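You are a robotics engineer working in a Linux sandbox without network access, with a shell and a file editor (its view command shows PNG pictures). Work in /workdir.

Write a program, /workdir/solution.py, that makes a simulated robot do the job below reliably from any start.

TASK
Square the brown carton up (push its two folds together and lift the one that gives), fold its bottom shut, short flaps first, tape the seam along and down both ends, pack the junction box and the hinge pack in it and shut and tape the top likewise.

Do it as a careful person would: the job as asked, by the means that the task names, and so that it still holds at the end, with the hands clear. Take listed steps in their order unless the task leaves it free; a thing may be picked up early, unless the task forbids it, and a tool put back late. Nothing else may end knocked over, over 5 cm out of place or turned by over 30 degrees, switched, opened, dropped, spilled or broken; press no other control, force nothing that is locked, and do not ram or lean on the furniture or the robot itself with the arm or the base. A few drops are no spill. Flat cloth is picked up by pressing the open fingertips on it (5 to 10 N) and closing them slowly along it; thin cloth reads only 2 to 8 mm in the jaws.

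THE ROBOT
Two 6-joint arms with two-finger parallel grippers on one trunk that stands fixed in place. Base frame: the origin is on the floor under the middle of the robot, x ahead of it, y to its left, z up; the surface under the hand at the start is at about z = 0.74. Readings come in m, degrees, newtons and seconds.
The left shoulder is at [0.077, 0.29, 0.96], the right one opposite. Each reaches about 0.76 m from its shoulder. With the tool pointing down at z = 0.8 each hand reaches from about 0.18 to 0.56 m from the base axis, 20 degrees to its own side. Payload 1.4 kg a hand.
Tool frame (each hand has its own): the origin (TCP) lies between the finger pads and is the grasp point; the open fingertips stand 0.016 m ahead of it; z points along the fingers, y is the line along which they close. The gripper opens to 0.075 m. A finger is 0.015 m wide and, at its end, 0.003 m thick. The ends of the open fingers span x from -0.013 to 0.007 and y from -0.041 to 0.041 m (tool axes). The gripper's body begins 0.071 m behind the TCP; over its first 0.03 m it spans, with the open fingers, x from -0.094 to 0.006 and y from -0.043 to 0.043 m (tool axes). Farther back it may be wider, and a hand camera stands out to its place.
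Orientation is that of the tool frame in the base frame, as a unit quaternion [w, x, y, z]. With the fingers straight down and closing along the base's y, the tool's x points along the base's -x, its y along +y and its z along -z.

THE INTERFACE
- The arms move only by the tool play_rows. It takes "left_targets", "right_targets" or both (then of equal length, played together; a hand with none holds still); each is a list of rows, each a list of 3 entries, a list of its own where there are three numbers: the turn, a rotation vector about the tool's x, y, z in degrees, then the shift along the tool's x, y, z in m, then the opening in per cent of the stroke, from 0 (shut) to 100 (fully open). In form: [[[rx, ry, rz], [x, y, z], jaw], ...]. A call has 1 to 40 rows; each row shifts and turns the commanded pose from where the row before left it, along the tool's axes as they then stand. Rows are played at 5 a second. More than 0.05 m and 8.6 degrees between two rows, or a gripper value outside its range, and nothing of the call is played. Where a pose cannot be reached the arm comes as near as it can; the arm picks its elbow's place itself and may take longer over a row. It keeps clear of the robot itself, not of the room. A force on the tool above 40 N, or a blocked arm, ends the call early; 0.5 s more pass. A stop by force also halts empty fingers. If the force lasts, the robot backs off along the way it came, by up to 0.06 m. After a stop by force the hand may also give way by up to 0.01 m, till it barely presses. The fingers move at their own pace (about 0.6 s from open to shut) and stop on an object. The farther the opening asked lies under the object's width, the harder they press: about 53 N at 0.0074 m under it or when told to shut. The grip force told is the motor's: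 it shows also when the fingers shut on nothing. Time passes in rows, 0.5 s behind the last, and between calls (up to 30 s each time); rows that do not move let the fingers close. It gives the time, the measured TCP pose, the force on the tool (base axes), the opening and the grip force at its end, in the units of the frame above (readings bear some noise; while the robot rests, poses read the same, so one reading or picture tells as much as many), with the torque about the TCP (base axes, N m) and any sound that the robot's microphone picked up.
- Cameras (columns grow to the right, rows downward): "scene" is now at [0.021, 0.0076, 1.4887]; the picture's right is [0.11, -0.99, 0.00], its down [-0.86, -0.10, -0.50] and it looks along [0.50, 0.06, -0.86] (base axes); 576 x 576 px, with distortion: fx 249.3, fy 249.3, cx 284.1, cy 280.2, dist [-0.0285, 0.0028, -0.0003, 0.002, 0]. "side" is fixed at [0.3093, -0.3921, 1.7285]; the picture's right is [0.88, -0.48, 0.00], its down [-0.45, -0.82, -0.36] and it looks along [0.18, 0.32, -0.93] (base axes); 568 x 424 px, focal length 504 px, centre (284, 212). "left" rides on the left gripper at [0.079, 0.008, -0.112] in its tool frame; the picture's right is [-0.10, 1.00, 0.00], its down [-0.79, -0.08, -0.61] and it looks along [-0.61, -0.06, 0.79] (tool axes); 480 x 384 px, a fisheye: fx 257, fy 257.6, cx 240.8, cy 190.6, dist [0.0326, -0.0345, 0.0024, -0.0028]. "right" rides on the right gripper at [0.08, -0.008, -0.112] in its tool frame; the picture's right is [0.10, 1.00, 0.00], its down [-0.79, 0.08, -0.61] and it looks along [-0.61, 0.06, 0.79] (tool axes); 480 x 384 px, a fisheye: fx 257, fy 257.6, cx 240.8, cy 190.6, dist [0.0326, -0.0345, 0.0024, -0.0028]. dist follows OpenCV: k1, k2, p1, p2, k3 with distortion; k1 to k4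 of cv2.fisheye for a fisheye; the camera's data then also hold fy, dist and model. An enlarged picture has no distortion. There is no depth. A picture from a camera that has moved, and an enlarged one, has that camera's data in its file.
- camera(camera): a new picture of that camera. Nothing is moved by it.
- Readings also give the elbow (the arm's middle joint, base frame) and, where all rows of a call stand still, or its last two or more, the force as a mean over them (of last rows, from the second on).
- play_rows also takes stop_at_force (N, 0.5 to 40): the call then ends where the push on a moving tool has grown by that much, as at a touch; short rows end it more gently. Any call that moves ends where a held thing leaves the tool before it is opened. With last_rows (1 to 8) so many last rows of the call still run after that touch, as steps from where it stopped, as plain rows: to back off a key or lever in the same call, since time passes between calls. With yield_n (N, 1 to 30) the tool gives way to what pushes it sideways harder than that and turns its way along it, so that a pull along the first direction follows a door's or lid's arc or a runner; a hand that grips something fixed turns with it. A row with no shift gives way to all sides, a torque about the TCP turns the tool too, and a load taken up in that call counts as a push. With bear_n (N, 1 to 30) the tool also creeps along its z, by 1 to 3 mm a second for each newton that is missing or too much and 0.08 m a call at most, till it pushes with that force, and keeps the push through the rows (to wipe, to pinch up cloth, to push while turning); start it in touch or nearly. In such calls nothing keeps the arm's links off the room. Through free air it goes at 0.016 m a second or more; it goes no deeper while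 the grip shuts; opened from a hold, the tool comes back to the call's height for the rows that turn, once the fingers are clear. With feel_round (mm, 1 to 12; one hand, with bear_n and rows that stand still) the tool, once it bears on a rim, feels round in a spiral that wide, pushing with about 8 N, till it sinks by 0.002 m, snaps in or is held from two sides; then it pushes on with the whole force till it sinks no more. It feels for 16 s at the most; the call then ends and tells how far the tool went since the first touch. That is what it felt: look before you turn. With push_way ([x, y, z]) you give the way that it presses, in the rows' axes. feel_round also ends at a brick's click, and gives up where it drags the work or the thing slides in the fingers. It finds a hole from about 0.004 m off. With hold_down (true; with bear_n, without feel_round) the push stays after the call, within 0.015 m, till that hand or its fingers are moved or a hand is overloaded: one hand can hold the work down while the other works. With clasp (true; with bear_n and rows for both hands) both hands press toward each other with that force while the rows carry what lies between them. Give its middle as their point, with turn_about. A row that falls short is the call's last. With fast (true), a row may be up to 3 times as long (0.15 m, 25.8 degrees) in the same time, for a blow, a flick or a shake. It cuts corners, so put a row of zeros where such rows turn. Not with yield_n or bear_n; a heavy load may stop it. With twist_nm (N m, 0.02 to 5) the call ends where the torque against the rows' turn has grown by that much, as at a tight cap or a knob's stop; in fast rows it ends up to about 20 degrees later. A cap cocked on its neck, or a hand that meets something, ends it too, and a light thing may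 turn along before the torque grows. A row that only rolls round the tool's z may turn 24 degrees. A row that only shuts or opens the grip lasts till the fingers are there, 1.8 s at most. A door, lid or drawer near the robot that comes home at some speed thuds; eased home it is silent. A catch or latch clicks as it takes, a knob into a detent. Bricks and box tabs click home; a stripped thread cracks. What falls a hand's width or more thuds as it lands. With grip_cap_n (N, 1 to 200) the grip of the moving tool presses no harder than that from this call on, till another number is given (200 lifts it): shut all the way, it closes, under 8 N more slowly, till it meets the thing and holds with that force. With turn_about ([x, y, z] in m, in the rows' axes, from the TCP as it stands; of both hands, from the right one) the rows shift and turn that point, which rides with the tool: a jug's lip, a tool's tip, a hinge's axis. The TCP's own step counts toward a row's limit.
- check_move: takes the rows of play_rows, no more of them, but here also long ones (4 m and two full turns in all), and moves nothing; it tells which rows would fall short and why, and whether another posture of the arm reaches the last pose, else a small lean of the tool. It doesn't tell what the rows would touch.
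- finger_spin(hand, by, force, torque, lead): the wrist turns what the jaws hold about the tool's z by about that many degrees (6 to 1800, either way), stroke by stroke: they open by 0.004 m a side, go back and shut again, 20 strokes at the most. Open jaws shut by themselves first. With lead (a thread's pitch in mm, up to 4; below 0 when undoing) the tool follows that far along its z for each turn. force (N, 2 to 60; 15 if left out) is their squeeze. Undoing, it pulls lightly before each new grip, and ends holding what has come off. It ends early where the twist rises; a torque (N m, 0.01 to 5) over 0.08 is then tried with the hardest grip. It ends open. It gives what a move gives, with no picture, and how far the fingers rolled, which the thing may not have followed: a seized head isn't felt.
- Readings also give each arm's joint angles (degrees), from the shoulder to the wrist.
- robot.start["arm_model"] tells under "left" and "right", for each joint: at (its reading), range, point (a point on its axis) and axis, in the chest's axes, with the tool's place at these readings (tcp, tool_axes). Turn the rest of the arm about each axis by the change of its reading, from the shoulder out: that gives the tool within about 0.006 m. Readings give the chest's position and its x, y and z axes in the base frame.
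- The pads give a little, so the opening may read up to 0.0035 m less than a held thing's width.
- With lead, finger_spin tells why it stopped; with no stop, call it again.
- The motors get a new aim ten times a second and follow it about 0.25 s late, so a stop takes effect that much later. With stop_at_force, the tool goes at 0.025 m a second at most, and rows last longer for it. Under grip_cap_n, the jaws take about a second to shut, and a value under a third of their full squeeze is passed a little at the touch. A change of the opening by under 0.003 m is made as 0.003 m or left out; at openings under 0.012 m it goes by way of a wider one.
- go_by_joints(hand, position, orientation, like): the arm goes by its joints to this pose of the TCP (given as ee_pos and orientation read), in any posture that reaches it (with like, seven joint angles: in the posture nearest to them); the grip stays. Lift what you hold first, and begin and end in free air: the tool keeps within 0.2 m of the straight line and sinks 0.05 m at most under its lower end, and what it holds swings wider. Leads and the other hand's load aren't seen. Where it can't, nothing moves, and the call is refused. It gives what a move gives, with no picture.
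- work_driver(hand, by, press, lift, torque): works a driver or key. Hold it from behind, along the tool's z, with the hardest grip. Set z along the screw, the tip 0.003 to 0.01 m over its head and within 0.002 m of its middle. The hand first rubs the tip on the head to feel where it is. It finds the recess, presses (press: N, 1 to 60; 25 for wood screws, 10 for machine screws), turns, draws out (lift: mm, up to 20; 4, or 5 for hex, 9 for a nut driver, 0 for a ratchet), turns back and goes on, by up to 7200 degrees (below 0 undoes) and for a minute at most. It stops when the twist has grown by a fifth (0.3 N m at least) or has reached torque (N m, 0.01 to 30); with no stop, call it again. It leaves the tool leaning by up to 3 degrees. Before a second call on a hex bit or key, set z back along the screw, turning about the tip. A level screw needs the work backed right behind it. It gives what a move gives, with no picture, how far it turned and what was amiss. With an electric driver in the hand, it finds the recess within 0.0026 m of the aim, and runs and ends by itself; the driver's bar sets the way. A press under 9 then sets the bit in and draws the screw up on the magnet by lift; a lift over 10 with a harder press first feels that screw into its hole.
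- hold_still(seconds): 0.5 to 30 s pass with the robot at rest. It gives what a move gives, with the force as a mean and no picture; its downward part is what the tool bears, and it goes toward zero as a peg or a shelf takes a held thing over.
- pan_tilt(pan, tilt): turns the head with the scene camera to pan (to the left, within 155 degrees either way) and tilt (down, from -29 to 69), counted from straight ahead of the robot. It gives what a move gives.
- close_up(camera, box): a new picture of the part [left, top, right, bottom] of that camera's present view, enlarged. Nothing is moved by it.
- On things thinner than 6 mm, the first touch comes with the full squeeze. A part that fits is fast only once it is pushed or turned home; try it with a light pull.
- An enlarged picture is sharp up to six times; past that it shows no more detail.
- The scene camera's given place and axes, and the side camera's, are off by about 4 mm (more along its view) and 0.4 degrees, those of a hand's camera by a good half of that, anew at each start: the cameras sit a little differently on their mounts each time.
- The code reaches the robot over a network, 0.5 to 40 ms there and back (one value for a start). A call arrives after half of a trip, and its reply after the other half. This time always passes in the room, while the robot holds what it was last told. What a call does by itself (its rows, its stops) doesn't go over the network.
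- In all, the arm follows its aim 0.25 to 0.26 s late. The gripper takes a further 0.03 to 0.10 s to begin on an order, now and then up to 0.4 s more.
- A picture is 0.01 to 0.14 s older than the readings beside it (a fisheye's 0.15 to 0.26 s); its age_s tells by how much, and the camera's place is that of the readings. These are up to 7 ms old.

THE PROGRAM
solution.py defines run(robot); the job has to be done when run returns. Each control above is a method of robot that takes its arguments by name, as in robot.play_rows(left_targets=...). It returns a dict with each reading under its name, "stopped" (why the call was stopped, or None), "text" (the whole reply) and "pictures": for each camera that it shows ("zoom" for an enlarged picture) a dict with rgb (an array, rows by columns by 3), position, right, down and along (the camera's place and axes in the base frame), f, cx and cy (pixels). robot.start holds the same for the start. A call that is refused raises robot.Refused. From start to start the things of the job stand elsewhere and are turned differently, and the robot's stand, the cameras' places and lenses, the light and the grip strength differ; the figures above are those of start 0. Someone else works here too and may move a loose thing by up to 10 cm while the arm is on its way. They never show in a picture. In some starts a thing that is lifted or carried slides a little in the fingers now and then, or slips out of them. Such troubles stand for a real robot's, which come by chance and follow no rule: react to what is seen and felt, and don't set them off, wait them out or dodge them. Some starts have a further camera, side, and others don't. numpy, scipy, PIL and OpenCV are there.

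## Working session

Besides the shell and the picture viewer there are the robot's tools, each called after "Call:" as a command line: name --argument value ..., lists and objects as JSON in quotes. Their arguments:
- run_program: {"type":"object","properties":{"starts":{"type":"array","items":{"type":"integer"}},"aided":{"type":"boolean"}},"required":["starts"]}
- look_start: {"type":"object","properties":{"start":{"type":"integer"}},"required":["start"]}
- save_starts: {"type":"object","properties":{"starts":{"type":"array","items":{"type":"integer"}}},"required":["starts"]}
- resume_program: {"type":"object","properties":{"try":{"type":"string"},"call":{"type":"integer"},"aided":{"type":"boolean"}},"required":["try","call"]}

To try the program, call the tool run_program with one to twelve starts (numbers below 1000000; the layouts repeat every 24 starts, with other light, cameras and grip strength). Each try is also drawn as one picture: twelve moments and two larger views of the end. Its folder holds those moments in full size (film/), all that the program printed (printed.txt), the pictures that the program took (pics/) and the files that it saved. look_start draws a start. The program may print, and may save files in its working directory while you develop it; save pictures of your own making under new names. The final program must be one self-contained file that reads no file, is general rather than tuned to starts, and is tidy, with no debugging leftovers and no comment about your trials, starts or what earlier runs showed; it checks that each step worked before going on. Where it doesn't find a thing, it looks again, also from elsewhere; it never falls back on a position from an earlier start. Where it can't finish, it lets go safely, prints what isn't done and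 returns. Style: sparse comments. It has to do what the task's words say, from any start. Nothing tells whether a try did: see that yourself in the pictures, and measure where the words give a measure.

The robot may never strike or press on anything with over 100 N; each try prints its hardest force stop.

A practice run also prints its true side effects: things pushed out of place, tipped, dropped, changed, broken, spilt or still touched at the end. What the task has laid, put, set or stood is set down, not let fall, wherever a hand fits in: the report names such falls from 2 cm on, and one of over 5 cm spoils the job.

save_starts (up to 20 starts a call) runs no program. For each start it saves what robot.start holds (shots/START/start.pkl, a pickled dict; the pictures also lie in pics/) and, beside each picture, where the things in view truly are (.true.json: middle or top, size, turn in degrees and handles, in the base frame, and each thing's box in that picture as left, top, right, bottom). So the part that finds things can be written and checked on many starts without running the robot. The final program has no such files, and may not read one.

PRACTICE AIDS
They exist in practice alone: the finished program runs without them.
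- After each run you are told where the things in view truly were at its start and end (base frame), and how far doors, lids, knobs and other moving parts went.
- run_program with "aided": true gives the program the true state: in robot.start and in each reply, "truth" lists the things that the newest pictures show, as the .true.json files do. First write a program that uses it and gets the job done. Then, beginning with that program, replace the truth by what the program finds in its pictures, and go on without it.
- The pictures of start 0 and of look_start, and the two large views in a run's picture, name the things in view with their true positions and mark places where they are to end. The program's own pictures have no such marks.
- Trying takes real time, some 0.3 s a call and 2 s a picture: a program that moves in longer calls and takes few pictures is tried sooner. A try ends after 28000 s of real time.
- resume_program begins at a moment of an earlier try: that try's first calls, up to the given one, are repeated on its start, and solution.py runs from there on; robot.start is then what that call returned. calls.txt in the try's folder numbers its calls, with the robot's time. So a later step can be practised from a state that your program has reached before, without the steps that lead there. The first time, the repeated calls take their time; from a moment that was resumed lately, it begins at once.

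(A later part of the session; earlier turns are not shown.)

```bash
cd /workdir && cat src/plan.py src/job.py src/move.py
```

```text
LIMB = 0.04
CUBE = np.array([(x, y, z) for x in (-1, 1) for y in (-1, 1) for z in (-1, 1)])
ATTITUDES = np.array([down(yaw, lean, toward) for lean in range(0, 95, 10)
                      for toward in np.linspace(-180, 180, 1 + round(30 * np.sin(np.radians(lean))), endpoint=False)
                      for yaw in range(-180, 180, 15)])


def hull(opening):
    """Points on the hand in tool axes, and the room that each should have."""
    points = []
    for s in (-1, 1):
        for d in (0.012, 0.027, 0.042, 0.058, 0.074):
            points += [(x, s * (opening / 2 + 0.003 + 0.31 * d), 0.016 - d) for x in np.linspace(0.006, -0.004 - 1.23 * d, 2 + int(d / 0.018))]
        points += [(x, s * y, z) for x in (-0.094, -0.06, -0.027, 0.006) for y in (0.015, 0.043) for z in (-0.073, -0.097)]
        points += [(x, s * 0.018, z) for x in (0.035, 0.068, 0.1) for z in (-0.107, -0.137)]
    points += [(x - 0.044, y, z) for x, y in zip(*arc(0.034, np.arange(0, 360, 60))) for z in (-0.13, -0.165, -0.195)]
    points = np.array(points)
    return points, np.minimum(0.22 * np.hypot(points[:, 0], points[:, 2] - 0.016), 0.02)


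def carried(T, points):
    return points @ np.swapaxes(T[..., :3, :3], -1, -2) + T[..., None, :3, 3]


def distance(points, solids):
    least = np.full(points.shape[:-1], np.inf)
    for P, half in solids:
        d = abs(at(inv(P), points)) - half
        least = np.minimum(least, np.linalg.norm(np.maximum(d, 0), axis=-1) + np.minimum(d.max(-1), 0))
    return least


def room(T, solids, opening=0.0):
    """The hand's clearance at poses T; 1 is ample, 0 is a touch."""
    points, need = hull(opening)
    return (distance(carried(T, points), solids) / need).min(-1)


def forearm(side, T):
    """The middles of balls of radius LIMB that fill the forearm and the wrist."""
    q = ik(side, T)[0]
    out = np.stack([np.cos(q[..., 0]), np.sin(q[..., 0]), 0 * q[..., 0]], -1)
    way = lambda pitch: out * np.cos(pitch)[..., None] - Z * np.sin(pitch)[..., None]
    elbow = BASE[side] + 0.02 * out + UPPER * way(q[..., 1] - np.pi / 2)
    fore, pitch = FORE * way(q[..., 1] + q[..., 2] - FORE_BEND), q[..., 1:4].sum(-1)
    wrist = elbow + fore + WRIST * way(pitch)
    return np.stack([elbow + t * fore for t in (0.4, 0.6, 0.8, 1)] + [wrist, wrist + 0.045 * way(pitch - np.pi / 2)], -2)


def ease(side, T, solids, opening=0.0):
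    score = ik(side, T)[1] / 18
    fine = score > -1
    score[fine] = np.min([score[fine], room(T[fine], solids, opening), (distance(forearm(side, T[fine]), solids).min(-1) - LIMB) / 0.02], 0)
    return score


def clearance(side, T, solids, opening, cargo):
    points = np.r_[hull(opening)[0], [TIP + Y * opening / 2, TIP - Y * opening / 2], cargo]
    return np.minimum(distance(carried(T, points), solids).min(-1), distance(forearm(side, T), solids).min(-1) - LIMB)


def tips(p, R, point=TIP):
    T = np.tile(np.eye(4), (len(R), 1, 1))
    T[:, :3, :3], T[:, :3, 3] = R, p - R @ point
    return T


def touch(p, normal, R):
    """The pose in which the shut fingertips touch a face at p."""
    return tip(p + normal * (abs(normal @ R) @ (0.006, 0.003, 0)), R)


def attitude(side, stations, opening=0.0, like=None, among=ATTITUDES):
    """The one attitude of the tool that best serves all (tip place, solids) stations."""
    score = np.full(len(among), 1.0)
    for p, _ in stations:
        score = np.minimum(score, ik(side, tips(p, among))[1] / 18)
    for p, solids in stations:
        fine = score > min(0.3, score.max() - 0.01)
        score[fine] = np.minimum(score[fine], room(tips(p, among[fine]), solids, opening))
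        score[~fine] -= 9
    best = np.argmax(score + (0 if like is None else 0.1 * np.einsum("nij,ij->n", among, like)))
    return among[best], score[best]


def reaching(side, R, *points):
    """The attitude R, leaned outward no more than it takes to reach the points."""
    axis = np.cross(points[0] - BASE[side], Z)
    return max((rot(axis, lean) @ R for lean in range(0, 40, 4)), key=lambda R: min(10, *(ik(side, tip(p, R))[1] for p in points)))


def body(T):
    return [(T @ pose((-0.044, 0, -0.12)), vec(0.05, 0.045, 0.07)), (T @ pose((-0.035, 0, -0.035)), vec(0.045, 0.06, 0.03))]


def limbs(side, T, opening):
    """Clouds of points whose hulls hold the arm and the hand."""
    points, balls = hull(opening)[0], forearm(side, T)
    x, y, z = points.T
    hand = [at(T, points[part]) for part in ((z > -0.08) & (y > 0), (z > -0.08) & (y < 0), (z < -0.06) & (x < 0.01), (z < -0.1) & (x > -0.02))]
    elbow = 3 * balls[0] - 2 * balls[1]
    return [(np.array(part)[:, None] + CUBE * pad).reshape(-1, 3)
            for parts, pad in ((hand, 0.008), (([BASE[side], elbow], [elbow, balls[3]], balls[3:]), LIMB)) for part in parts]




ORIGIN = np.zeros(3)
SIGN = {"left": 1, "right": -1}
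PARK = {"left": pose((0.2, 0.47, 1.0), down(50, 10)), "right": pose((0.12, -0.5, 1.0), down(-70, 10))}
SURVEY = ((0.44, 0.12, -0.28, 0.92, 0, 15, 0), (0.33, 0.12, -0.22, 0.97, -20, 30, -20), (0.36, 0.3, -0.48, 0.9, -50, 20, -50),
          (0.48, 0.28, -0.44, 0.88, -85, 5, -85), (0.5, 0.24, -0.2, 0.95, -60, 45, -10), (0.44, 0.2, -0.08, 0.9, -95, 35, -80),
          (0.5, 0.14, -0.12, 0.88, -25, 40, -30), (0.42, -0.04, -0.34, 0.9, -10, 45, -75), (0.42, 0.07, -0.33, 0.9, 55, 20, -20),
          (0.46, 0.26, -0.42, 0.85, -85, 52, -5))
GOODS = {"hinge pack": vec(0.085, 0.05, 0.034) / 2, "junction box": vec(0.102, 0.054, 0.042) / 2}


def drum(radius, middle, *heights):
    return np.array([(x, y, z) for x, y in zip(*arc(radius, np.arange(0, 360, 15))) for z in heights]) + middle


ROLL, ROLLER, NOSE, GUN_MIDDLE = vec(0.126, 0.027, 0), vec(0.2345, -0.0335, 0), vec(0.246, 0, -0.029), vec(0.11, 0.015, 0)
HANDLE = np.r_[CUBE * (0.0625, 0.012, 0.01), CUBE * (0.0625, 0.007, 0.015)] + X * 0.002
PLATE = np.array([(x, y, -0.029) for x, y in ((0.05, -0.015), (0.05, 0.04), (0.16, 0.04), (0.235, -0.04))])
RED, TAPE, STEEL = 1, 2, 3
GUN_SHAPES = ((HANDLE, RED), (drum(0.036, ROLL, 0.025), RED), (drum(0.013, ROLL, 0.03), RED), (drum(0.036, ROLL, -0.025), RED),
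              (drum(0.055, ROLL, -0.024, 0.024), TAPE), (drum(0.012, ROLLER, -0.024, 0.024), TAPE), (PLATE, STEEL))
GUN_SKIN = np.vstack([shape for shape, _ in GUN_SHAPES])
GUN_PARTS = (ORIGIN, (0.064, 0.013, 0.016)), (ROLL, (0.055, 0.055, 0.029)), ((0.21, -0.022, 0), (0.038, 0.025, 0.029))
GUN_TILTS = (0, 0), (-5, 180), (49, -90), (14, -90), (-21, -90), (-6, 90)


def resting(x, z):
    """The gun at an x, y, yaw, pitch and roll with its lowest point at z; its own x runs along the handle to the nose."""
    R = rot(Z, x[2]) @ rot(Y, x[3]) @ rot(X, x[4])
    return pose((x[0], x[1], z - (GUN_SKIN @ R[2]).min()), R)


def draw_gun(cam, G):
    eye, picture = at(inv(G), cam["position"]), np.zeros(cam["rgb"].shape[:2], np.uint8)
    order = lambda middle: (round(middle[2], 3) * eye[2], -np.linalg.norm(middle - eye))
    for shape, stuff in sorted(GUN_SHAPES, key=lambda part: order(part[0].mean(0))):
        cv2.fillConvexPoly(picture, cv2.convexHull(np.int32(project(cam, at(G, shape)) * 16)), stuff, shift=4)
    return picture


def gun_match(cam, seen):
    """Gives how well the gun at a pose matches the stuffs seen: a score, and its share of the best."""
    stuff = np.uint8(seen["red"] + 2 * seen["tape"] + 3 * seen["wood"])
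    worth = (-0.3, 1, -1, -1), (-0.1, -0.5, 0.5, -0.5), (0, -0.5, -0.5, 0)

    def match(G):
        drawn = draw_gun(cam, G)
        tally = cv2.calcHist([drawn, stuff], [0, 1], drawn, [3, 4], [1, 4, 0, 4])
        score = (tally * worth).sum()
        return score, score / max(tally.sum(1) @ np.max(worth, 1), 0.004 * cam["f"] ** 2)
    return match


def planar(x, z):
    return pose((x[0], x[1], z), rot(Z, x[2]))


def corners(solids):
    return [at(P, CUBE * half) for P, half in solids]


class Job:
    def __init__(self, bot):
        self.bot, self.robot = bot, bot.robot
        self.z, self.things, self.carton = 0.74, {}, None

    def move(self, jaws=None, rest=0, **goals):
        self.bot.play(**{s: self.bot.swing(s, T) for s, T in goals.items()}, jaws=jaws, rest=rest)

    def zoom(self, point, size):
        u, v = project(self.scene, point)
        half = size / 2 * self.scene["f"] / ((point - self.scene["position"]) @ self.scene["along"])
        box = np.clip([u - half, v - half, u + half, v + half], 0, self.pixels).round().astype(int).tolist()
        cam = self.robot.close_up(camera="scene", box=box)["pictures"]["zoom"]
        return placed({k: cam[k] for k in ("rgb", "f", "cx", "cy")}, view(self.scene))

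    def look(self, point, size):
        """An enlarged picture with masks of what stands on the bench in it."""
        cam = self.zoom(point, size)
        clear = 1 - cover(cam, corners([self.leaflet]))
        free = 1 - cover(cam, [part for s in SIDES for part in limbs(s, self.bot.hand(s), self.bot.opening(s))])
        bench, above = (cover(cam, [np.r_[self.outline, self.outline + Z * h]]) & free for h in (0, 0.06))
        stuff = kinds(cam["rgb"], self.wood)
        masks = {name: mask * clear for name, mask in stuff.items()}
        self.latest = dict(cam, shade=shade(cam["rgb"]), bench=bench, above=above, pale=stuff["grey"] + stuff["blue"], **masks)
        return self.latest

    def overview(self, y):
        return self.look(vec(0.52, y / 2 - 0.05, self.z), 1.2)

    def glance(self, side):
        mount, wood = self.eyes[side]
        cam = placed(dict(self.robot.camera(camera=side)["pictures"][side].items()), self.bot.hand(side) @ mount)
        return dict(cam, **kinds(cam["rgb"], wood))

    def chart(self, top):
        """Finds the bench's near left corner and the leaflet in the top view; gives where the bench is bare."""
        self.wood = commonest(tint(top[200:480, 300:900]))
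        stuff = kinds(top, self.wood)
        front = front_edge(top, stuff, vec(0.55, -0.15, self.z))
        x, y, _ = np.moveaxis(at(inv(front), grid(self.z)), -1, 0)
        wooden = np.histogram(y, np.arange(0, 1, 0.005), weights=(1 - stuff["grey"] - stuff["blue"]) * (abs(x - 0.25) < 0.25))[0]
        end = 0.005 * np.argmax(wooden < 0.35 * wooden.max())
        self.bench, y = front @ pose(Y * end), y - end
        wood, paper = (cv2.morphologyEx(np.uint8(stuff[kind] * (x > near) * (x < 0.62) * (y < -edge) * (y > -1.1)), cv2.MORPH_OPEN, np.ones((5, 5)))
                       for kind, near, edge in (("wood", 0.005, 0.005), ("grey", 0.2, 0.02)))
        self.outline = np.array([grid(self.z)[i, j] for (j, i), in cv2.convexHull(cv2.findNonZero(wood))])
        outline = max(cv2.findContours(paper, cv2.RETR_EXTERNAL, cv2.CHAIN_APPROX_SIMPLE)[0], key=cv2.contourArea)
        ring = [grid(self.z)[i, j] for (j, i), in cv2.approxPolyDP(cv2.convexHull(outline), 6, True)]
        a, b = max(zip(ring, np.roll(ring, -1, 0)), key=lambda edge: edge[1][1] - edge[0][1])
        self.foot = pose((a + b) / 2, rot(Z, heading(b - a) - 90))
        self.leaflet = self.foot @ pose(R=rot(Y, 27)) @ pose((0.008, 0, 0.148)), vec(0.012, np.linalg.norm(b - a) / 2 + 0.005, 0.155)
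        return (stuff["wood"] > 0) & (x > 0) & (y < 0)

    def survey(self):
        bot = self.bot
        self.move(**PARK)
        self.robot.pan_tilt(pan=-10, tilt=58)
        self.scene = dict(self.robot.camera(camera="scene")["pictures"]["scene"].items())
        self.pixels = len(self.scene["rgb"])
        cams = [self.scene] + [self.zoom(vec(0.52, y, self.z), 0.55) for y in (0.2, -0.48, -0.14)]
        top = mosaic(cams, self.z)
        bare = cv2.medianBlur(np.uint8(self.chart(top)), 9) > 0
        shots, slips = [], {s: [] for s in SIDES}
        for x, *ys, z, yaw, lean, toward in SURVEY:
            goals = {s: pose((x, y, z), down(SIGN[s] * yaw, lean, SIGN[s] * toward)) for s, y in zip(SIDES, ys)}
            near = max(0.05 - clearance(s, T, [self.leaflet], 0.075, bot.cargo[s]) for s, T in goals.items())
            self.move(rest=1, **{s: shifted(T, -X * max(near, 0) * 1.3) for s, T in goals.items()})
            for s in SIDES:
                cam = dict(self.robot.camera(camera=s)["pictures"][s].items())
                q, mount = ik(s, bot.read(s))[0], inv(bot.read(s)) @ view(cam)
                guess = placed(cam, fk(s, q + np.mean(slips[s] or [0], 0)) @ mount)
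                found = locate(guess, top, self.z, bare, (30 if slips[s] else 80, 8, 3))
                if found:
                    shots.append((s, q, mount, cam, *found[1:]))
                    slips[s].append(ik(s, view(found[0]) @ inv(mount))[0] - q)
        if min(map(len, slips.values())) < 3:
            raise Halt("the hand cameras do not make out the bench")
        doubt = [max(1, np.linalg.norm(logm(fk(s, np.mean(slips[s], 0))[:3, :3] @ FLANGE.T)) / 0.055) for s in SIDES]
        self.scene, self.z, bot.errors = calibrate(self.scene, self.z, shots, doubt)
        self.chart(mosaic([placed(cam, view(self.scene)) for cam in cams], self.z))
        self.scene.pop("rgb")
        SLIP.update({s: arm[:6] for s, arm in bot.errors.items()})
        print("calib", [len(s[4]) for s in shots], np.round(doubt, 1), "z", round(self.z, 4), [np.degrees(a[:6]).round(1) for a in bot.errors.values()]); self.shots = shots if hasattr(bot, "fake") else None
        bot.cmd = {s: bot.hand(s) for s in SIDES}
        self.eyes = {s: (nudged(mount, bot.errors[s][18:]), np.median(tint(cam["rgb"])[tuple(np.int32(pixels).T[::-1])], 0))
                     for s, _, mount, cam, _, pixels in shots[::-1]}
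        self.move(**PARK)
        self.G = self.find_gun(self.overview(-0.6))[1]
        cam = self.overview(-0.1)
        self.carton = self.find_flat(self.look(self.find_flat(cam)[:3, 3] - Z * 0.07, 0.5)), 2, np.zeros(8)
        for name in GOODS:
            self.things[name] = self.find_good(cam, name)[1:]
            self.good(name)
        self.gun_place = self.gun()

    def find_flat(self, cam):
        shapes = corners((pose(Z * (SHORT / 2 + BOARD)) @ P, half) for P, half in boards(2, np.zeros(8)))
        weight = cam["card"] - cam["wood"]
        _, x = seek(cam, lambda x: covered(cam, at(planar(x, self.z), shapes), weight), cam["card"], Z * self.z, 0.25, range(-180, 0, 15))
        slots = np.array([(-0.03, v, 0.011) for v in np.r_[0.055:0.11:0.005, -0.11:-0.055:0.005]])
        light = lambda x: np.min([sample(cam, at(planar(x, self.z), slots + X * u)[None])[0].mean() for u in np.arange(-0.004, 0.0041, 0.001)])
        return planar(min(x, x + (0, 0, 180), key=light), self.z + SHORT / 2 + BOARD)

    def find_good(self, cam, name):
        """The junction box is a mirror: only its top differs from the bench."""
        others = cover(cam, corners((P, half + 0.002) for n, (P, half) in self.things.items() if n != name))
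        K, angle, flaps = self.carton
        screened = cover(cam, [board for board in at(K, corners(boards(angle, flaps))) if board[:, 2].max() > self.z + 0.08])
        pale, found = (cam["grey"] + cam["blue"]) * np.float32(0.3 * cam["bench"] + 0.7 * cam["above"]) * (1 - others), []
        blue, printed = cam["blue"] * (cam["shade"][..., :2].sum(-1) < -0.09), name == "hinge pack"
        weight = pale - cam["wood"] + cam["card"] * (1.3 * screened - 1) + blue * (1 if printed else -1)
        for half, doubt in ((GOODS[name], 0), (GOODS[name][[0, 2, 1]], 0.06)):
            def score(x):
                box = at(planar(x, self.z + half[2]), CUBE * half)
                return cv2.mean(weight, cover(cam, [box if printed else box[1::2]]))[0] + contrast(cam, box[[1, 3, 7, 5, 1]])
            clue = pale * cam["bench"] * (1 - screened) * (blue if printed else 1)
            value, x = seek(cam, score, clue, Z * (self.z + 1.6 * half[2]), 0.07, range(0, 180, 15), 3)
            found.append((value - doubt, planar(x, self.z + half[2]), half))
        return max(found, key=lambda one: one[0])

    def find_gun(self, cam):
        """The gun lying flat or, where the picture is plainly against that, at whatever tilt."""
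        seen = kinds(cam["rgb"], self.wood)
        match = gun_match(cam, seen)
        score, share = lambda x: match(resting(x, self.z))[0], lambda x: match(resting(x, self.z))[1]

        def place(tilt, along, size):
            middle = at(resting([0, 0, 0, *tilt], self.z + along / 4), (along, along / 5, 0))
            return np.r_[seek(cam, lambda x: score([*x, *tilt]), seen["red"], middle, size, range(-180, 180, 15))[1], tilt]

        x, steps = place(GUN_TILTS[0], 0.07, 0.2), vec(0.01, 0.01, 4, 12, 15)
        if share(x) < 0.78 and seen["red"].sum() > 100:
            fits = [climb(score, place(tilt, *seed), steps)[1] for tilt in GUN_TILTS for seed in ((0, 0.07), (0.06, 0.2))]
            value, tilted = climb(score, max(fits, key=score), -steps)
            x = tilted if value > 1.08 * score(x) else x
        return share(x), resting(x, self.z)

    def find_carton(self, cam, K, angle, flaps):
        weight, posture = cam["card"] - cam["wood"], pose(Z * K[2, 3], K[:3, :3])
        shapes = at(posture, corners(boards(angle, flaps)))
        score = lambda x, shapes: covered(cam, at(planar(x, 0), shapes), weight) / cam["f"] ** 2
        _, x = seek(cam, lambda x: score(x, shapes), cam["card"], shapes.mean((0, 1)), 0.22, range(-36, 37, 12))
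        x = climb(lambda x: score(x, at(posture, corners(boards(x[3], flaps)))), np.r_[x, angle], vec(0.004, 0.004, 2, 4))[1]
        mask = cover(cam, at(planar(x, 0) @ posture, corners(boards(x[3], flaps))))
        seen = (cam["card"] * mask).sum()
        return (seen - (cam["wood"] * mask).sum()) / max((cam["card"] * (cam["bench"] | mask)).sum(), 0.4 * mask.sum(), 1), planar(x, 0) @ posture, x[3], flaps

    def search(self, name, find, point, size, enough):
        """Looks where the thing was, and failing that over the whole bench with the arms drawn aside."""
        found = find(self.look(point, size))
        if found[0] < enough:
            print("!! again", name, found[0])
            self.stand_back()
            found = max((find(self.look(p, size)) for p in (find(self.overview(point[1]))[1][:3, 3], point)), key=lambda one: one[0])
        if np.linalg.norm(found[1][:2, 3] - point[:2]) > size / 4:
            print("!! moved", name); found = find(self.look(found[1][:3, 3], size))
        if found[0] < enough * 0.8:
            raise Halt(f"the {name} is not to be seen")
        if found[0] < enough * 1.1: print(f"<{name} {found[0]:.2f}>", end=" ")
        return found[1:]

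    def good(self, name):
        self.things[name] = self.search(name, lambda cam: self.find_good(cam, name), self.things[name][0][:3, 3], 0.32, 1.35)
        return self.things[name]

    def gun(self):
        self.G, = self.search("tape gun", self.find_gun, at(self.G, X * 0.06), 0.45, 0.55)
        return self.G

    def see(self, *beliefs):
        """The carton's pose, the angle of its walls and those of its flaps, in whichever believed posture fits best."""
        beliefs = beliefs or [self.carton]
        find = lambda cam: max((self.find_carton(cam, *belief) for belief in beliefs), key=lambda found: found[0])
        K, angle, flaps = self.search("carton", find, beliefs[0][0][:3, 3], 0.46, 0.85)
        if K[1, 0] > 0 and K[2, 1] > 0.7:
            K, flaps = K @ pose((0, 0, arc(SHORT, angle)[1] - SHORT), rot(Y, 180)), flaps[[2, 3, 0, 1, 6, 7, 4, 5]]
        self.carton = K, angle, flaps
        return self.carton

    def find_flaps(self, cam, K, angle, flaps):
        """The upper flaps' angles; a short flap under a folded long one counts as shut."""
        found = flaps.copy()
        for i in (4, 6, 5, 7) * 2:
            if i % 2:
                options = [90] if max(found[[4, 6]]) > 24 else range(0, 106, 3)
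            else:
                options = [*(range(39, 52, 3) if i == 6 and found[4] > 80 else range(-33, 64, 3)), 90]
            found[i] = self.find_flap(cam, K, angle, bent(found, {i: flaps[i]}), i, options)
        return found

    def see_flaps(self):
        for _ in range(2):
            K, angle, flaps = self.see()
            if min(flaps[4:]) > 85 and self.taped(-0.01, 0.01) > 0.8:
                break
            self.carton = K, angle, self.find_flaps(self.latest, K, angle, flaps); print("flaps", self.carton[2][4:])
            if abs(self.carton[2] - flaps)[::2].max() < 8:
                break

    def taped(self, start, end):
        """The share of this stretch of the seam that is redder than the card beside it, or gleams."""
        K, cam = self.carton[0], self.latest
        strips = at(K, [[(u, HEIGHT, k * v) for u in np.linspace(start, last, 40)] for v, last in ((0.008, end), (0.048, 0.09)) for k in (-1, 1)])
        red, light = (sample(cam, strips, cam[layer])[0][..., 0] for layer in ("shade", "rgb"))
        share = np.mean((red[:2] > np.median(red[2:]) + 0.05) | (light[:2] > np.median(light[2:]) * 1.09)); print("taped", round(share, 2))
        return share

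    def find_flap(self, cam, K, angle, flaps, i, options):
        """An upper flap's angle by the edges between the boards; near the believed one unless the picture is plainly against that."""
        (below, beside), weight = edges(cam), (cam["card"] - cam["wood"]) / 10
        sheets = [(K @ P, half + X * BOARD) for P, half in boards(angle, bent(flaps, {i: 0}))]
        P, half = sheets.pop(4 + i)
        layers = np.array([0 * weight] + [nearness(cam, *sheet) for sheet in sheets])
        front, others = layers.max(0), np.uint8(layers.argmax(0))

        def score(a):
            faces = np.where(nearness(cam, P @ pose(-Y * FLAP / 2, rot(X, a)) @ pose(Y * FLAP / 2), half) > front, np.uint8(99), others)
            borders = below[1:][faces[1:] != faces[:-1]].sum() + beside[:, 1:][faces[:, 1:] != faces[:, :-1]].sum()
            return borders + weight[faces > 0].sum() + 40 / (1 + ((a - flaps[i]) / 15) ** 2)
        return max(options, key=score)


REST = {s: pose((0.36, k * 0.27 - 0.05, 1.03), down(-k * 15, 35)) for s, k in SIGN.items()}
TRUNK, BENCH = (pose(Z * 0.7), vec(0.155, 0.33, 0.22)), 1.21


def tries(count, trouble):
    """Counts the tries at a step and halts the job when they are used up."""
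    yield from range(count)
    raise Halt(trouble)


class Mover(Job):
    """Moves the hands clear of what is known to stand on the bench."""

    knocks = 0

    def fixtures(self):
        return [self.leaflet] + [(self.G @ pose(p), vec(*half)) for p, half in GUN_PARTS]

    def wall(self):
        return self.bench @ pose(-Y * (BENCH + 0.1)), vec(1, 0.1, 1)

    def around(self, *carton, but=None):
        solids = [(pose((0.5, 0, self.z - 0.1)), vec(1, 1, 0.1)), TRUNK, self.wall()]
        solids += self.fixtures()[:1 if but == "gun" else None] + [solid for name, solid in self.things.items() if name != but]
        if carton:
            K, angle, flaps = carton
            solids += [(K @ P, half) for n, (P, half) in enumerate(boards(angle, flaps)) if n - 4 != but]
        return solids

    def route(self, side, B, solids, jaw):
        """Of a few ways to B, the one least likely to touch anything or to run a joint into its limit."""
        bot = self.bot
        A, openings = bot.cmd[side], (bot.opening(side), max(jaw * 0.00075, bot.opening(side) * bool(len(bot.cargo[side]))))
        best = np.inf, None
        clear = lambda T, up, back: shifted(T @ pose(-Z * back), Z * up)
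        lifts = (0, 0.05), (0.06, 0), (0.06, 0.05), (0.13, 0), (0.1, 0.09)
        ways = [[]] + [[clear(T, *lift) for T in ends] for lift in lifts for ends in ((A,), (B,), (A, B))]
        ways += [[*way[:1], REST[side], *way[1:]] for way in ways[::3]]
        for way in ways:
            path = [A]
            for T in way + [B]:
                path += bot.swing(side, T, path[-1])
            risk = 0.03 * len(path)
            if risk < best[0]:
                fine = np.linspace(path[:-1], path[1:], 3, endpoint=False).reshape(-1, 4, 4)
                gap = np.min([clearance(side, fine, solids, opening, bot.cargo[side]) for opening in openings], 0)
                risk += np.exp(-gap / 0.008).sum() + 0.1 * np.maximum(4 - ik(side, np.array(path))[1], 0).sum()
                best = min(best, (risk, path[1:], gap.min()), key=lambda found: found[0])
        if best[0] > 4 or best[2] < 0: print("!! route", side, round(best[0], 1), round(best[2] * 1000))
        return best[1]

    def travel(self, solids, jaws=None, **goals):
        self.bot.play(**{s: self.route(s, T, solids, (jaws or {}).get(s, self.bot.jaw[s])) for s, T in goals.items()}, jaws=jaws, rest=1)

    def stand_back(self):
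        self.travel(self.around(*self.carton), **PARK)

    def rest(self):
        self.travel(self.around(*self.carton), **REST)

    def recover(self):
        """Lets go of the card and draws both hands back."""
        bot = self.bot
        for s in SIDES:
            with suppress(Stopped):
                bot.load[s], bot.cargo[s] = (0.0, TIP), np.zeros((0, 3))
                bot.go(s, bot.hand(s))
                if not bot.jaw[s] and bot.opening(s) > 0.001:
                    bot.grip(s, min(100, bot.opening(s) / 0.00075 + 25))
                bot.go(s, shifted(bot.hand(s) @ pose(-Z * 0.025), Z * 0.035), speed=0.06)
        with suppress(Stopped):
            self.rest()

    @contextmanager
    def guarded(self):
        try:
            yield
        except Stopped as why:
            print("!! recover", str(why)[:30])
            self.knocks += bool(re.search("blocked|limit", str(why)))
            if self.knocks > 3:
                raise Halt("the arm keeps meeting something") from why
            self.recover()
```

```bash
cd /workdir && cat src/dev.py src/main.py exp/e79.py exp/e77.py exp/e59.py; cat tools/mk.py; ls tools
```

```text
import copy, pickle, time, os, json
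np.set_printoptions(precision=4, suppress=True, linewidth=200)


class Counter:
    def __init__(self, robot, n):
        self._r, self.n, self.start, self.Refused = robot, n, robot.start, robot.Refused

    def __getattr__(self, name):
        f = getattr(self._r, name)
        def call(**k):
            self.n += 1
            if self.n > globals().get("CAP", 1300): raise RuntimeError("cap")
            return f(**k)
        return call


class Dev(Bot):
    job = None

    def __init__(self, robot):
        st = globals().get("RESUME")
        Bot.__init__(self, Counter(robot, st["n"] if st else 0))
        self.log, self.truth, self.cams = [], {}, {}
        if st:
            self.cmd = {s: np.array(v) for s, v in st["cmd"].items()}
            self.sent = {s: np.array(v) for s, v in st["sent"].items()}
            self.drag = {s: np.array(v) for s, v in st["drag"].items()}
            self.jaw = st["jaw"]
            self.truth = st["truth"]
            self.errors, self.load = {s: np.r_[v, np.zeros(12)][:18] for s, v in st["offset"].items()}, st["load"]
        self.note(robot.start); SLIP.update({s: a[:6] for s, a in self.errors.items()})

    def note(self, r):
        self.fresh = set()
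        for t in r.get("truth", []) or []:
            n = t["name"].replace("brown carton ", "")
            self.truth[n] = t
            self.fresh.add(n)

    def after(self):
        self.note(self.last)
        self.log.append(dict(n=self.robot.n, offset=dict(self.errors), load=dict(self.load), job=copy.deepcopy({k: v for k, v in vars(self.job).items() if k not in ("bot", "robot", "top", "latest")}) if self.job else None, cmd={s: T.tolist() for s, T in self.cmd.items()}, sent={s: T.tolist() for s, T in self.sent.items()}, drag={s: T.tolist() for s, T in self.drag.items()}, jaw=dict(self.jaw), truth=dict(self.truth), fresh=list(self.fresh),
                             r={k: v for k, v in self.last.items() if k not in ("pictures", "truth")}))
        pickle.dump(self.log, open("log.pkl", "wb"))
        extra = [l for l in self.last["text"].split("\n") if not re.match(r"(left|right)[_ ](ee_pos|orientation|force|mean force|torque|opening|finger_force|joint|elbow)|chest|head|clock|stopped in|stops so far", l)]
        if extra:
            print(*[e.replace("heard: ", "*") for e in extra], end=" ")

    def show(self, tag, *sides):
        print(f"[{self.robot.n}] {tag}", end="")
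        for s in sides:
            M, C = self.hand(s), self.cmd[s]
            print(f" {s[0].upper()}: p", M[:3, 3].round(3), "dp", ((M[:3, 3] - C[:3, 3]) * 1000).round(0).astype(int),
                  "F", self.force(s).round(0).astype(int), "op", round(self.opening(s) * 1000, 1), end="")
        print()

    def carton(self):
        T = self.truth
        f = lambda n: (("%d" if n in self.fresh else "(%d)") % T[n]["now"]) if n in T else "?"
        c = T.get("inside", {})
        print("     walls", f("left wall"), f("right wall"), f("back wall"), "| bot LRFB", *[f(s + " bottom flap") for s in ("left", "right", "front", "back")],
              "| top", *[f(s + " top flap") for s in ("left", "right", "front", "back")], "|", c.get("top"), c.get("yaw"),
              *([T["brown carton"]["centre"], T["brown carton"]["tilt"]] if "brown carton" in self.fresh else []))

    def zoom(self, cam, P, size):
        if cam not in self.cams or cam in SIDES:
            self.cams[cam] = {k: v for k, v in self.robot.camera(camera=cam)["pictures"][cam].items()}
        c = self.cams[cam]
        u = project(c, P)
        h = size / 2 * c["f"] / ((np.asarray(P) - c["position"]) @ c["along"])
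        H, W = c["rgb"].shape[:2]
        box = [max(0, u[0] - h), max(0, u[1] - h), min(W, u[0] + h), min(H, u[1] + h)]
        try:
            r = self.robot.close_up(camera=cam, box=[int(round(v)) for v in box])
        except self.robot.Refused as e:
            print("zoom refused", e); return
        self.note(r)
        r["pictures"]["zoom"]["rgb"]
        return r["pictures"]["zoom"]

    def head(self, P):
        d = np.asarray(P) - vec(0, 0, 1.5)
        self.last = self.robot.pan_tilt(pan=float(np.degrees(np.arctan2(d[1], d[0]))), tilt=float(min(68, np.degrees(np.arctan2(-d[2], np.hypot(*d[:2]))))))
        self.cams.pop("scene", None)
        self.after()


def quiet(fn):
    """Sends the prints to out.txt."""
    def run(robot):
        import contextlib, traceback
        with open("out.txt", "w") as f, contextlib.redirect_stdout(f):
            try:
                fn(robot)
            except Exception:
                traceback.print_exc(file=f)
    return run


def flat(b):
    c=b.truth["inside"]; z=b.truth["junction box"]["foot_top_z"][0]
    return pose([c["top"][0],c["top"][1],z],rot(Z,c["yaw"]))@pose([0,0.0397,0]), c["yaw"]


def gunframe(b):
    g = b.truth["red tape gun"]
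    return pose(g["handles"][0], rot(Z, g["yaw"]))


def guntruth(b):
    g = b.truth["red tape gun"]; h = vec(*g["handles"][0]); d = vec(*g["centre"]) - h
    R0 = b.read("right")[:3, :3] @ (b.job.H[:3, :3] if b.job.H is not None else np.array([[0, 0, -1], [0, 1, 0], [1, 0, 0.0]]))
    def err(w):
        R = expm(w) @ R0
        return np.r_[(R @ vec(0.0933, 0.0173, 0) - d) * 10, R[2, 2] - np.cos(np.radians(g["tilt"])), w * 0.02]
    return pose(h, expm(least_squares(err, np.zeros(3)).x) @ R0)


WALLS = ("front", "right", "back", "left")


def cartontruth(b):
    T = b.truth
    th = [T[n]["now"] if n != "back wall" else 180 - T[n]["now"] for n in ("left wall", "right wall", "back wall") if n in b.fresh] or [getattr(b, "th", 2 if "left wall" not in T else T["left wall"]["now"])]
    b.th = th = th[0]
    names = ["brown carton"] + [w + " wall" for w in WALLS[1:]] + [w + e for e in (" bottom flap", " top flap") for w in WALLS]
    flaps = vec(*[T[n]["now"] if n in T else 0 for n in names[4:]])
    A, B = [], []
    for n, (P, half) in zip(names, boards(th, flaps)):
        if n in b.fresh:
            A.append(P[:3, 3]); B.append(T[n]["centre"])
            if "pivot" in T[n] and "flap" in n:
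                A.append(at(P, Y * FLAP / 2 * (1 if "bottom" in n else -1))); B.append(T[n]["pivot"])
    if "inside" in b.fresh:
        A.append(vec(-arc(SHORT / 2, th)[0], -0.0397, 0)); B.append(T["inside"]["top"])
    c = T.get("brown carton") or T["inside"]
    K = T.get("K")
    if K is None:
        K = pose(T["inside"]["top"], rot(Z, c["yaw"])) @ pose(Y * 0.0397)
    if len(A) > 1:
        A, B = np.array(A), np.array(B)
        K = nudged(K, least_squares(lambda d: np.r_[(at(nudged(K, d), A) - B).ravel(), d * 0.002], np.zeros(6)).x)
    T["K"] = K
    return K, th, flaps


class Aided(Work):
    flipped, hybrid = False, False

    def zoom(self, point, size):
        close = self.robot.close_up
        def spy(**k):
            r = close(**k); self.bot.note(r); return r
        self.robot.close_up = spy
        try: return Work.zoom(self, point, size)
        finally: del self.robot.close_up

    def look(self, point, size):
        global CAM
        CAM = Work.look(self, point, size)
        return CAM

    def see(self, *beliefs):
        beliefs = beliefs or [self.carton]
        K, a, f = Work.see(self, *beliefs)
        if not self.bot.truth:
            print(f"[{self.robot.n}] see", K[:2, 3].round(3), round(heading(K[:3, 0])), round(a), f[4:].round()); return K, a, f
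        T, th, g = self.truly()
        pickle.dump(dict(cam={k: v for k, v in CAM.items() if k not in ("shade", "pale", *TINTS)}, wood=self.wood, leaflet=self.leaflet, z=self.z, beliefs=beliefs, truth=(T, th, g), fresh=self.bot.fresh), open(f"see{self.robot.n:03}.pkl", "wb"))
        print(re.sub(" +", " ", f"[{self.robot.n}] see {K[:2, 3].round(3)} {heading(K[:3, 0]):.0f} err {((K - T)[:3, 3] * 1000).round().astype(int)} {np.degrees(logm(K[:3, :3] @ T[:3, :3].T)).round().astype(int)} a {a:.0f}/{th:.0f} f {f[4:].round().astype(int)}/{g[4:].round().astype(int)}"))
        if self.hybrid:
            self.carton = K, a, g
        return self.carton

    def truly(self):
        K, a, f = cartontruth(self.bot)
        alike = [(K, a, f), (K @ pose(R=rot(Z, 180)), 180 - a, f[[4, 7, 6, 5, 0, 3, 2, 1]])]
        alike += [(K @ pose((0, 0, arc(SHORT, a)[1] - SHORT), rot(Y, 180)), a, f[[2, 3, 0, 1, 6, 7, 4, 5]]) for K, a, f in alike]
        return max(alike, key=lambda c: (c[0][:3, :3] * self.carton[0][:3, :3]).sum())


def begin(robot):
    if "RESUMES" in globals():
        globals()["RESUME"] = min(RESUMES, key=lambda e: np.linalg.norm(np.r_[robot.start["left_ee_pos"], robot.start["right_ee_pos"]] - e["r"]))
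    b = Dev(robot)
    j = Aided(b)
    b.job = j
    if "RESUME" in globals():
        vars(j).update(RESUME["job"])
    def st(tag, *sides):
        if not b.truth: return print(f"[{b.robot.n}] {tag}", *[f"{b.opening(h) * 1000:.1f}" for h in sides])
        K, th, f = cartontruth(b)
        I = lambda v: ",".join(str(int(round(x))) for x in np.ravel(v))
        now = np.r_[K[:3, 3] * 1000, Rotation.from_matrix(K[:3, :3]).as_euler('ZYX', True), th]
        s = f"{b.robot.n} {tag}"
        if abs(now - getattr(b, "k0", 999)).max() > 2.5: s += f" K{I(now[:3])} ypr{I(now[3:6])} a{I(th)}"; b.k0 = now
        if abs(f - getattr(b, "f0", 999)).max() > 2.5: s += " f" + I(f); b.f0 = f
        for h in sides:
            s += f" {h[0].upper()}{I(at(inv(K) @ b.hand(h), TIP) * 1000)} F{I(b.force(h))} o{b.opening(h) * 1000:.0f}"
        print(s)
    def snap(size=0.45, cam="side", P=None):
        b.zoom(cam if cam != "side" or "side" in robot.start["pictures"] else "scene", cartontruth(b)[0][:3, 3] if P is None else P, size)
    def gh(j):
        if not b.truth: return
        cams = [j.look(at(b.hand("right") @ j.H, GUN_MIDDLE), 0.45), j.glance("right")]
        D = inv(b.hand("right") @ j.H) @ guntruth(b)
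        pickle.dump(dict(cams=[{k: v for k, v in c.items() if k not in ("shade", *TINTS)} for c in cams], woods=[j.wood, j.eyes["right"][1]], hand=b.hand("right"), H=j.H, G=guntruth(b), K=j.carton, T=j.truly()), open(f"gun{b.robot.n:04}.pkl", "wb"))
        print("inhand", ((at(D, ROLLER) - ROLLER) * 1000).round(), np.degrees(logm(D[:3, :3])).round())
    def gt(name, s=None, pad=None):
        if name not in b.truth: return
        t = b.truth[name]; I = lambda v: ",".join(str(int(round(x))) for x in np.ravel(v))
        print(b.robot.n, name, I(vec(*t["centre"]) * 1000) if s else I(at(inv(j.truly()[0]), t["centre"]) * 1000), t["yaw"], t["tilt"], *(["pad", I((at(b.hand(s), pad) - t["centre"]) * 1000), "F", I(b.force(s))] if s else []), "" if name in b.fresh else "stale")
    globals().update(st=st, snap=snap, gt=gt, gh=gh)
    return b, j
GROL = vec(0.2345, -0.0335, 0)


def GR(h, a):
    x = vec(np.cos(np.radians(a)), 0, -np.sin(np.radians(a))); y = vec(-x[2], 0, x[0])
    return rot(Z, h) @ np.column_stack([x, y, np.cross(x, y)])


def gst(b, tag):
    if not b.truth: return print(b.robot.n, tag)
    G = guntruth(b); K, th, f = cartontruth(b)
    K = b.job.truly()[0]; I = lambda v: " ".join(str(int(round(x))) for x in np.ravel(v))
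    print(b.robot.n, tag, "K", I(K[:2, 3] * 1000), I(heading(K[:3, 0])), "roller", I((at(inv(K) @ G, GROL) - Y * HEIGHT) * 1000), "hat", I([np.degrees(np.arctan2(G[0, 2], -G[1, 2])), np.degrees(np.arctan2(-G[2, 0], G[2, 1])), b.truth["red tape gun"]["tilt"]]), "F", I(b.force("right")),
          "" if "red tape gun" in b.fresh else "STALE")



def gs(b, e):
    if not b.truth: return
    G = guntruth(b); K = b.job.truly()[0]; I = lambda v: " ".join(str(int(round(x))) for x in np.ravel(v))
    print("(" + I((at(inv(K) @ G, GROL) - Y * HEIGHT) * 1000), "|", I(e) + ")", end="")



def bare(c):
    return {k: v for k, v in c.items() if k not in ("shade", *TINTS)}


def gv(j, cam, G, x):
    if j.bot.truth: pickle.dump(dict(cam=bare(cam), wood=j.eyes["right"][1], G=G, x=x), open(f"butt{j.robot.n:04}.pkl", "wb"))


def gd(j, cam, K, u):
    if j.bot.truth: pickle.dump(dict(cam=bare(cam), wood=j.wood, K=K, u=u, true=at(inv(j.truly()[0]) @ guntruth(j.bot), ROLLER) - Y * HEIGHT), open(f"roll{j.robot.n:04}.pkl", "wb"))


def gi(j, far, hand, H, new):
    if not j.bot.truth: return
    j.H = new; G = guntruth(j.bot); j.H = H
    print("roller off believed", (at(inv(hand), at(G, ROLLER)) - at(H, ROLLER)).round(3), "off found", (at(inv(hand), at(G, ROLLER)) - at(new, ROLLER)).round(3))
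    pickle.dump(dict(far=far, wood=j.wood, hand=hand, H=H, G=G), open(f"hold{j.robot.n:04}.pkl", "wb"))


def run(robot):
    work = Work(Bot(robot))
    steps = work.steps()
    try:
        while steps:
            steps[0][1]()
            steps.pop(0)
    except Exception as why:
        print(f"Stopped because {why}. Not done: {', '.join(name for name, _ in steps)}.")
        if work.carton is None:
            return
        with suppress(Halt, robot.Refused):
            work.recover()
    with suppress(Halt, robot.Refused):
        work.stand_back()
def run(robot):
    b,j=begin(robot)
    cams=[robot.close_up(camera=c,box=box) for c,box in (("scene",[200,200,380,380]),)]
    b.robot.camera(camera="scene"); b.robot.camera(camera="side")
    b.k0=999; b.f0=999; st("now",*SIDES)
    for s in SIDES: print(s, b.last[s+"_joint angles"], ik(s,b.read(s))[1].round(), b.read(s)[:3,3], b.read(s)[:3,2].round(2))
CAP=1500
def run(robot):
    b,j=begin(robot); rng=np.random.default_rng(int(robot.start["left_ee_pos"][0]*1e5))
    try:
        j.prepare(); j.square(); j.stand(j.site + X * 0.01, (-106, -98)); j.see()
        for turn,sl in ((0,0),(30,0.033),(rng.uniform(15,40),rng.uniform(0,0.02)),(rng.uniform(0,20),rng.uniform(0.02,0.035))):
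            print("\nTRY",round(turn),round(sl,3))
            with j.guarded():
                gun_way.__defaults__=(pose(R=rot(Y,turn))@GUN_HOLD@pose((sl,0,0)),)
                try: j.take_gun()
                finally: gun_way.__defaults__=(GUN_HOLD,)
                go=b.go
                def stop(*a,**k):
                    if len(a)==3: raise Stopped("UNNOTICED")
                    return go(*a,**k)
                b.go=stop
                try: j.tape(j.carton[0])
                finally: del b.go
            j.see()
            if j.G is not j.gun_place: print("LOST"); j.restore_gun()
            j.travel(j.around(*j.carton), right=PARK["right"]); G=j.gun()
            print("RESULT",((at(G,GUN_MIDDLE)-at(j.gun_place,GUN_MIDDLE))*1000).round(),round(heading(G[:3,0])-heading(j.gun_place[:3,0])),G[2,2].round(2))
    except Halt as e: print('HALT',e); j.recover(); j.see()
    finally:
        robot.pan_tilt(pan=120,tilt=0)

def run(robot):
    b,j=begin(robot)
    try:
        for name,step in j.steps():
            step(); print("DONE",name,b.robot.n,round(b.last["clock"]))
        j.stand_back(); j.see()
    except Halt as e: print('HALT',e); j.recover(); j.see()
    finally:
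        robot.pan_tilt(pan=120,tilt=0)
#!/usr/bin/env python3
"""mk.py exp.py [run_dir call]...: builds solution.py for an experiment"""
import sys,pickle,glob
src=''.join(open(f'/workdir/src/{n}.py').read() for n in ('kin','eye','box','plan','bot','job','move','goods','square','turn','shut','tape','work','dev'))
E=[]
for p,n in zip(sys.argv[2::2],sys.argv[3::2]):
    log=pickle.load(open(sorted(glob.glob(f'/workdir/runs/{p}*'))[0]+'/log.pkl','rb'))
    e=[l for l in log if l['n']<=int(n)][-1]
    nxt=[l for l in log if l['n']>int(n)]
    E.append(dict(e,n=int(n),r=list(e['r']['left_ee_pos'])+list(e['r']['right_ee_pos'])))
if E: src+='\nRESUMES=pickle.loads(%r)\n'%pickle.dumps(E)
open('/workdir/solution.py','w').write(src+open(sys.argv[1]).read()+'\nrun=quiet(run)\n')
berth.py
calib.py
calib2.py
data.py
dry.py
ends.py
final.py
flaps.py
fr.py
fric.py
goods.py
gunfit.py
guns.py
gunset.py
holdfit.py
holdset.py
last.sh
layouts.pkl
lib.py
mk.py
mklay.py
mont.py
off.py
ortho.py
park.py
put.py
roll.py
s1.py
s2.py
s3.py
shots.py
sub.py
sum.py
tips.py
```

```bash
cd /workdir && cat tools/lib.py tools/park.py | head -80; cat runs/163_start232/pics/453_zoom.json; ls runs/162_start112 | head -5; grep -n -E "grasp|draw|DONE" runs/162_start112/out.txt | cut -c1-150; grep -n "park(\|draw(" src/*.py; grep -l "^draw\| draw " runs/*/out.txt | tail -20
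```

```text
exec(''.join(open(f'/workdir/src/{n}.py').read() for n in ('kin','eye','box','plan','bot','job','move','goods','square','turn','shut','tape','work','dev')))
exec(open('/workdir/tools/data.py').read())
import sys
LAY=pickle.load(open('/workdir/tools/layouts.pkl','rb'))
ims=[]
for n in (map(int,sys.argv[1:]) if sys.argv[1:] else range(24)):
    j=Work.__new__(Work); vars(j).update(copy.deepcopy(LAY[n]))
    j.spot,j.site=j.choose_spot(0.19),j.choose_spot(0.155)
    im=np.full((260,420,3),255,np.uint8)
    px=lambda P:np.int32(np.c_[(0.55-P[:,1])*330,(0.92-P[:,0])*330])
    def d(P,half,c,t=1): cv2.polylines(im,[cv2.convexHull(px(at(P,CUBE*half)))],True,c,t)
    d(j.bench@pose((0.3,-0.57,0)),vec(0.3,0.57,0),(0,0,0))
    for s in j.fixtures(): d(*s,(200,0,0))
    way=j.flat_way(j.carton[0]); zones=j.zones(way)
    for z in zones: d(*z,(190,190,190))
    d(way[0],vec(.17,.117,0),(200,120,0)); out=[]
    for name in GOODS: d(*j.things[name],(0,0,255) if 'hinge' in name else (0,150,0))
    for k in range(2):
      for name in sorted(GOODS, key=lambda name: j.things[name][0][0, 3]):
        Q,g=j.parking(name,zones)
        if g>(0.04 if k else 0.015): j.things[name]=Q,j.things[name][1]; d(*j.things[name],(0,0,255) if 'hinge' in name else (0,150,0),2)
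    out=[round(j.places(name,zones)[2][0]*1000) for name in GOODS]
    cv2.putText(im,f'{n} {out}',(5,18),0,0.6,(0,0,0),2); ims.append(im)
show(ims,5,2100)
{"position": [0.0224, -0.0122, 1.4908], "right": [-0.175, -0.9846, 0.0], "down": [-0.8357, 0.1485, -0.5288], "along": [0.5206, -0.0925, -0.8487], "f": 1537.3, "cx": 688.5, "cy": 260.5, "age_s": 0.047}calls.txt
film
film.png
in395.png
in414.png
4:grasp 1.21 0 (0, 42, 0)
7:grasp -0.73 0 (-0.024, 60, 0)
8:draw right -0.17 [ 0.     -0.0194  0.016 ] [ 0.59  0.25 -0.77]
11:grasp -0.0 0 (-0.024, 36, 0)
12:draw left 0.0 [ 0.     -0.0225  0.016 ] [ 0.43 -0.25 -0.87]
15:grasp 0.86 0 (-0.012, 30, 0)
183:DONE turn the carton over 379 686
185:grasp 0.28 1 (0, 30, 0)
193:grasp 0.3 1 (0, 30, 0)
201:DONE pack the goods 421 770
307:DONE shut and tape the top 643 1134
src/goods.py:22:    def draw(self, name):
src/goods.py:84:    def park(self, name, zones, anyway=False):
src/goods.py:95:                    self.draw(name)
src/goods.py:104:                    self.park(name, [(K, vec(0.15, 0.1, 0.12))], anyway=True)
src/square.py:66:                    self.park(name, zones)
runs/144_start99/out.txt
runs/147_start131/out.txt
runs/153_start191/out.txt
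runs/153_start203/out.txt
runs/154_start191/out.txt
runs/154_start194/out.txt
runs/154_start203/out.txt
runs/155_start191/out.txt
runs/155_start2/out.txt
runs/155_start203/out.txt
runs/155_start30/out.txt
runs/157_start203/out.txt
runs/157_start214/out.txt
runs/159_start223/out.txt
runs/161_start223/out.txt
runs/161_start31/out.txt
runs/161_start55/out.txt
runs/162_start112/out.txt
runs/162_start223/out.txt
runs/162_start55/out.txt
```

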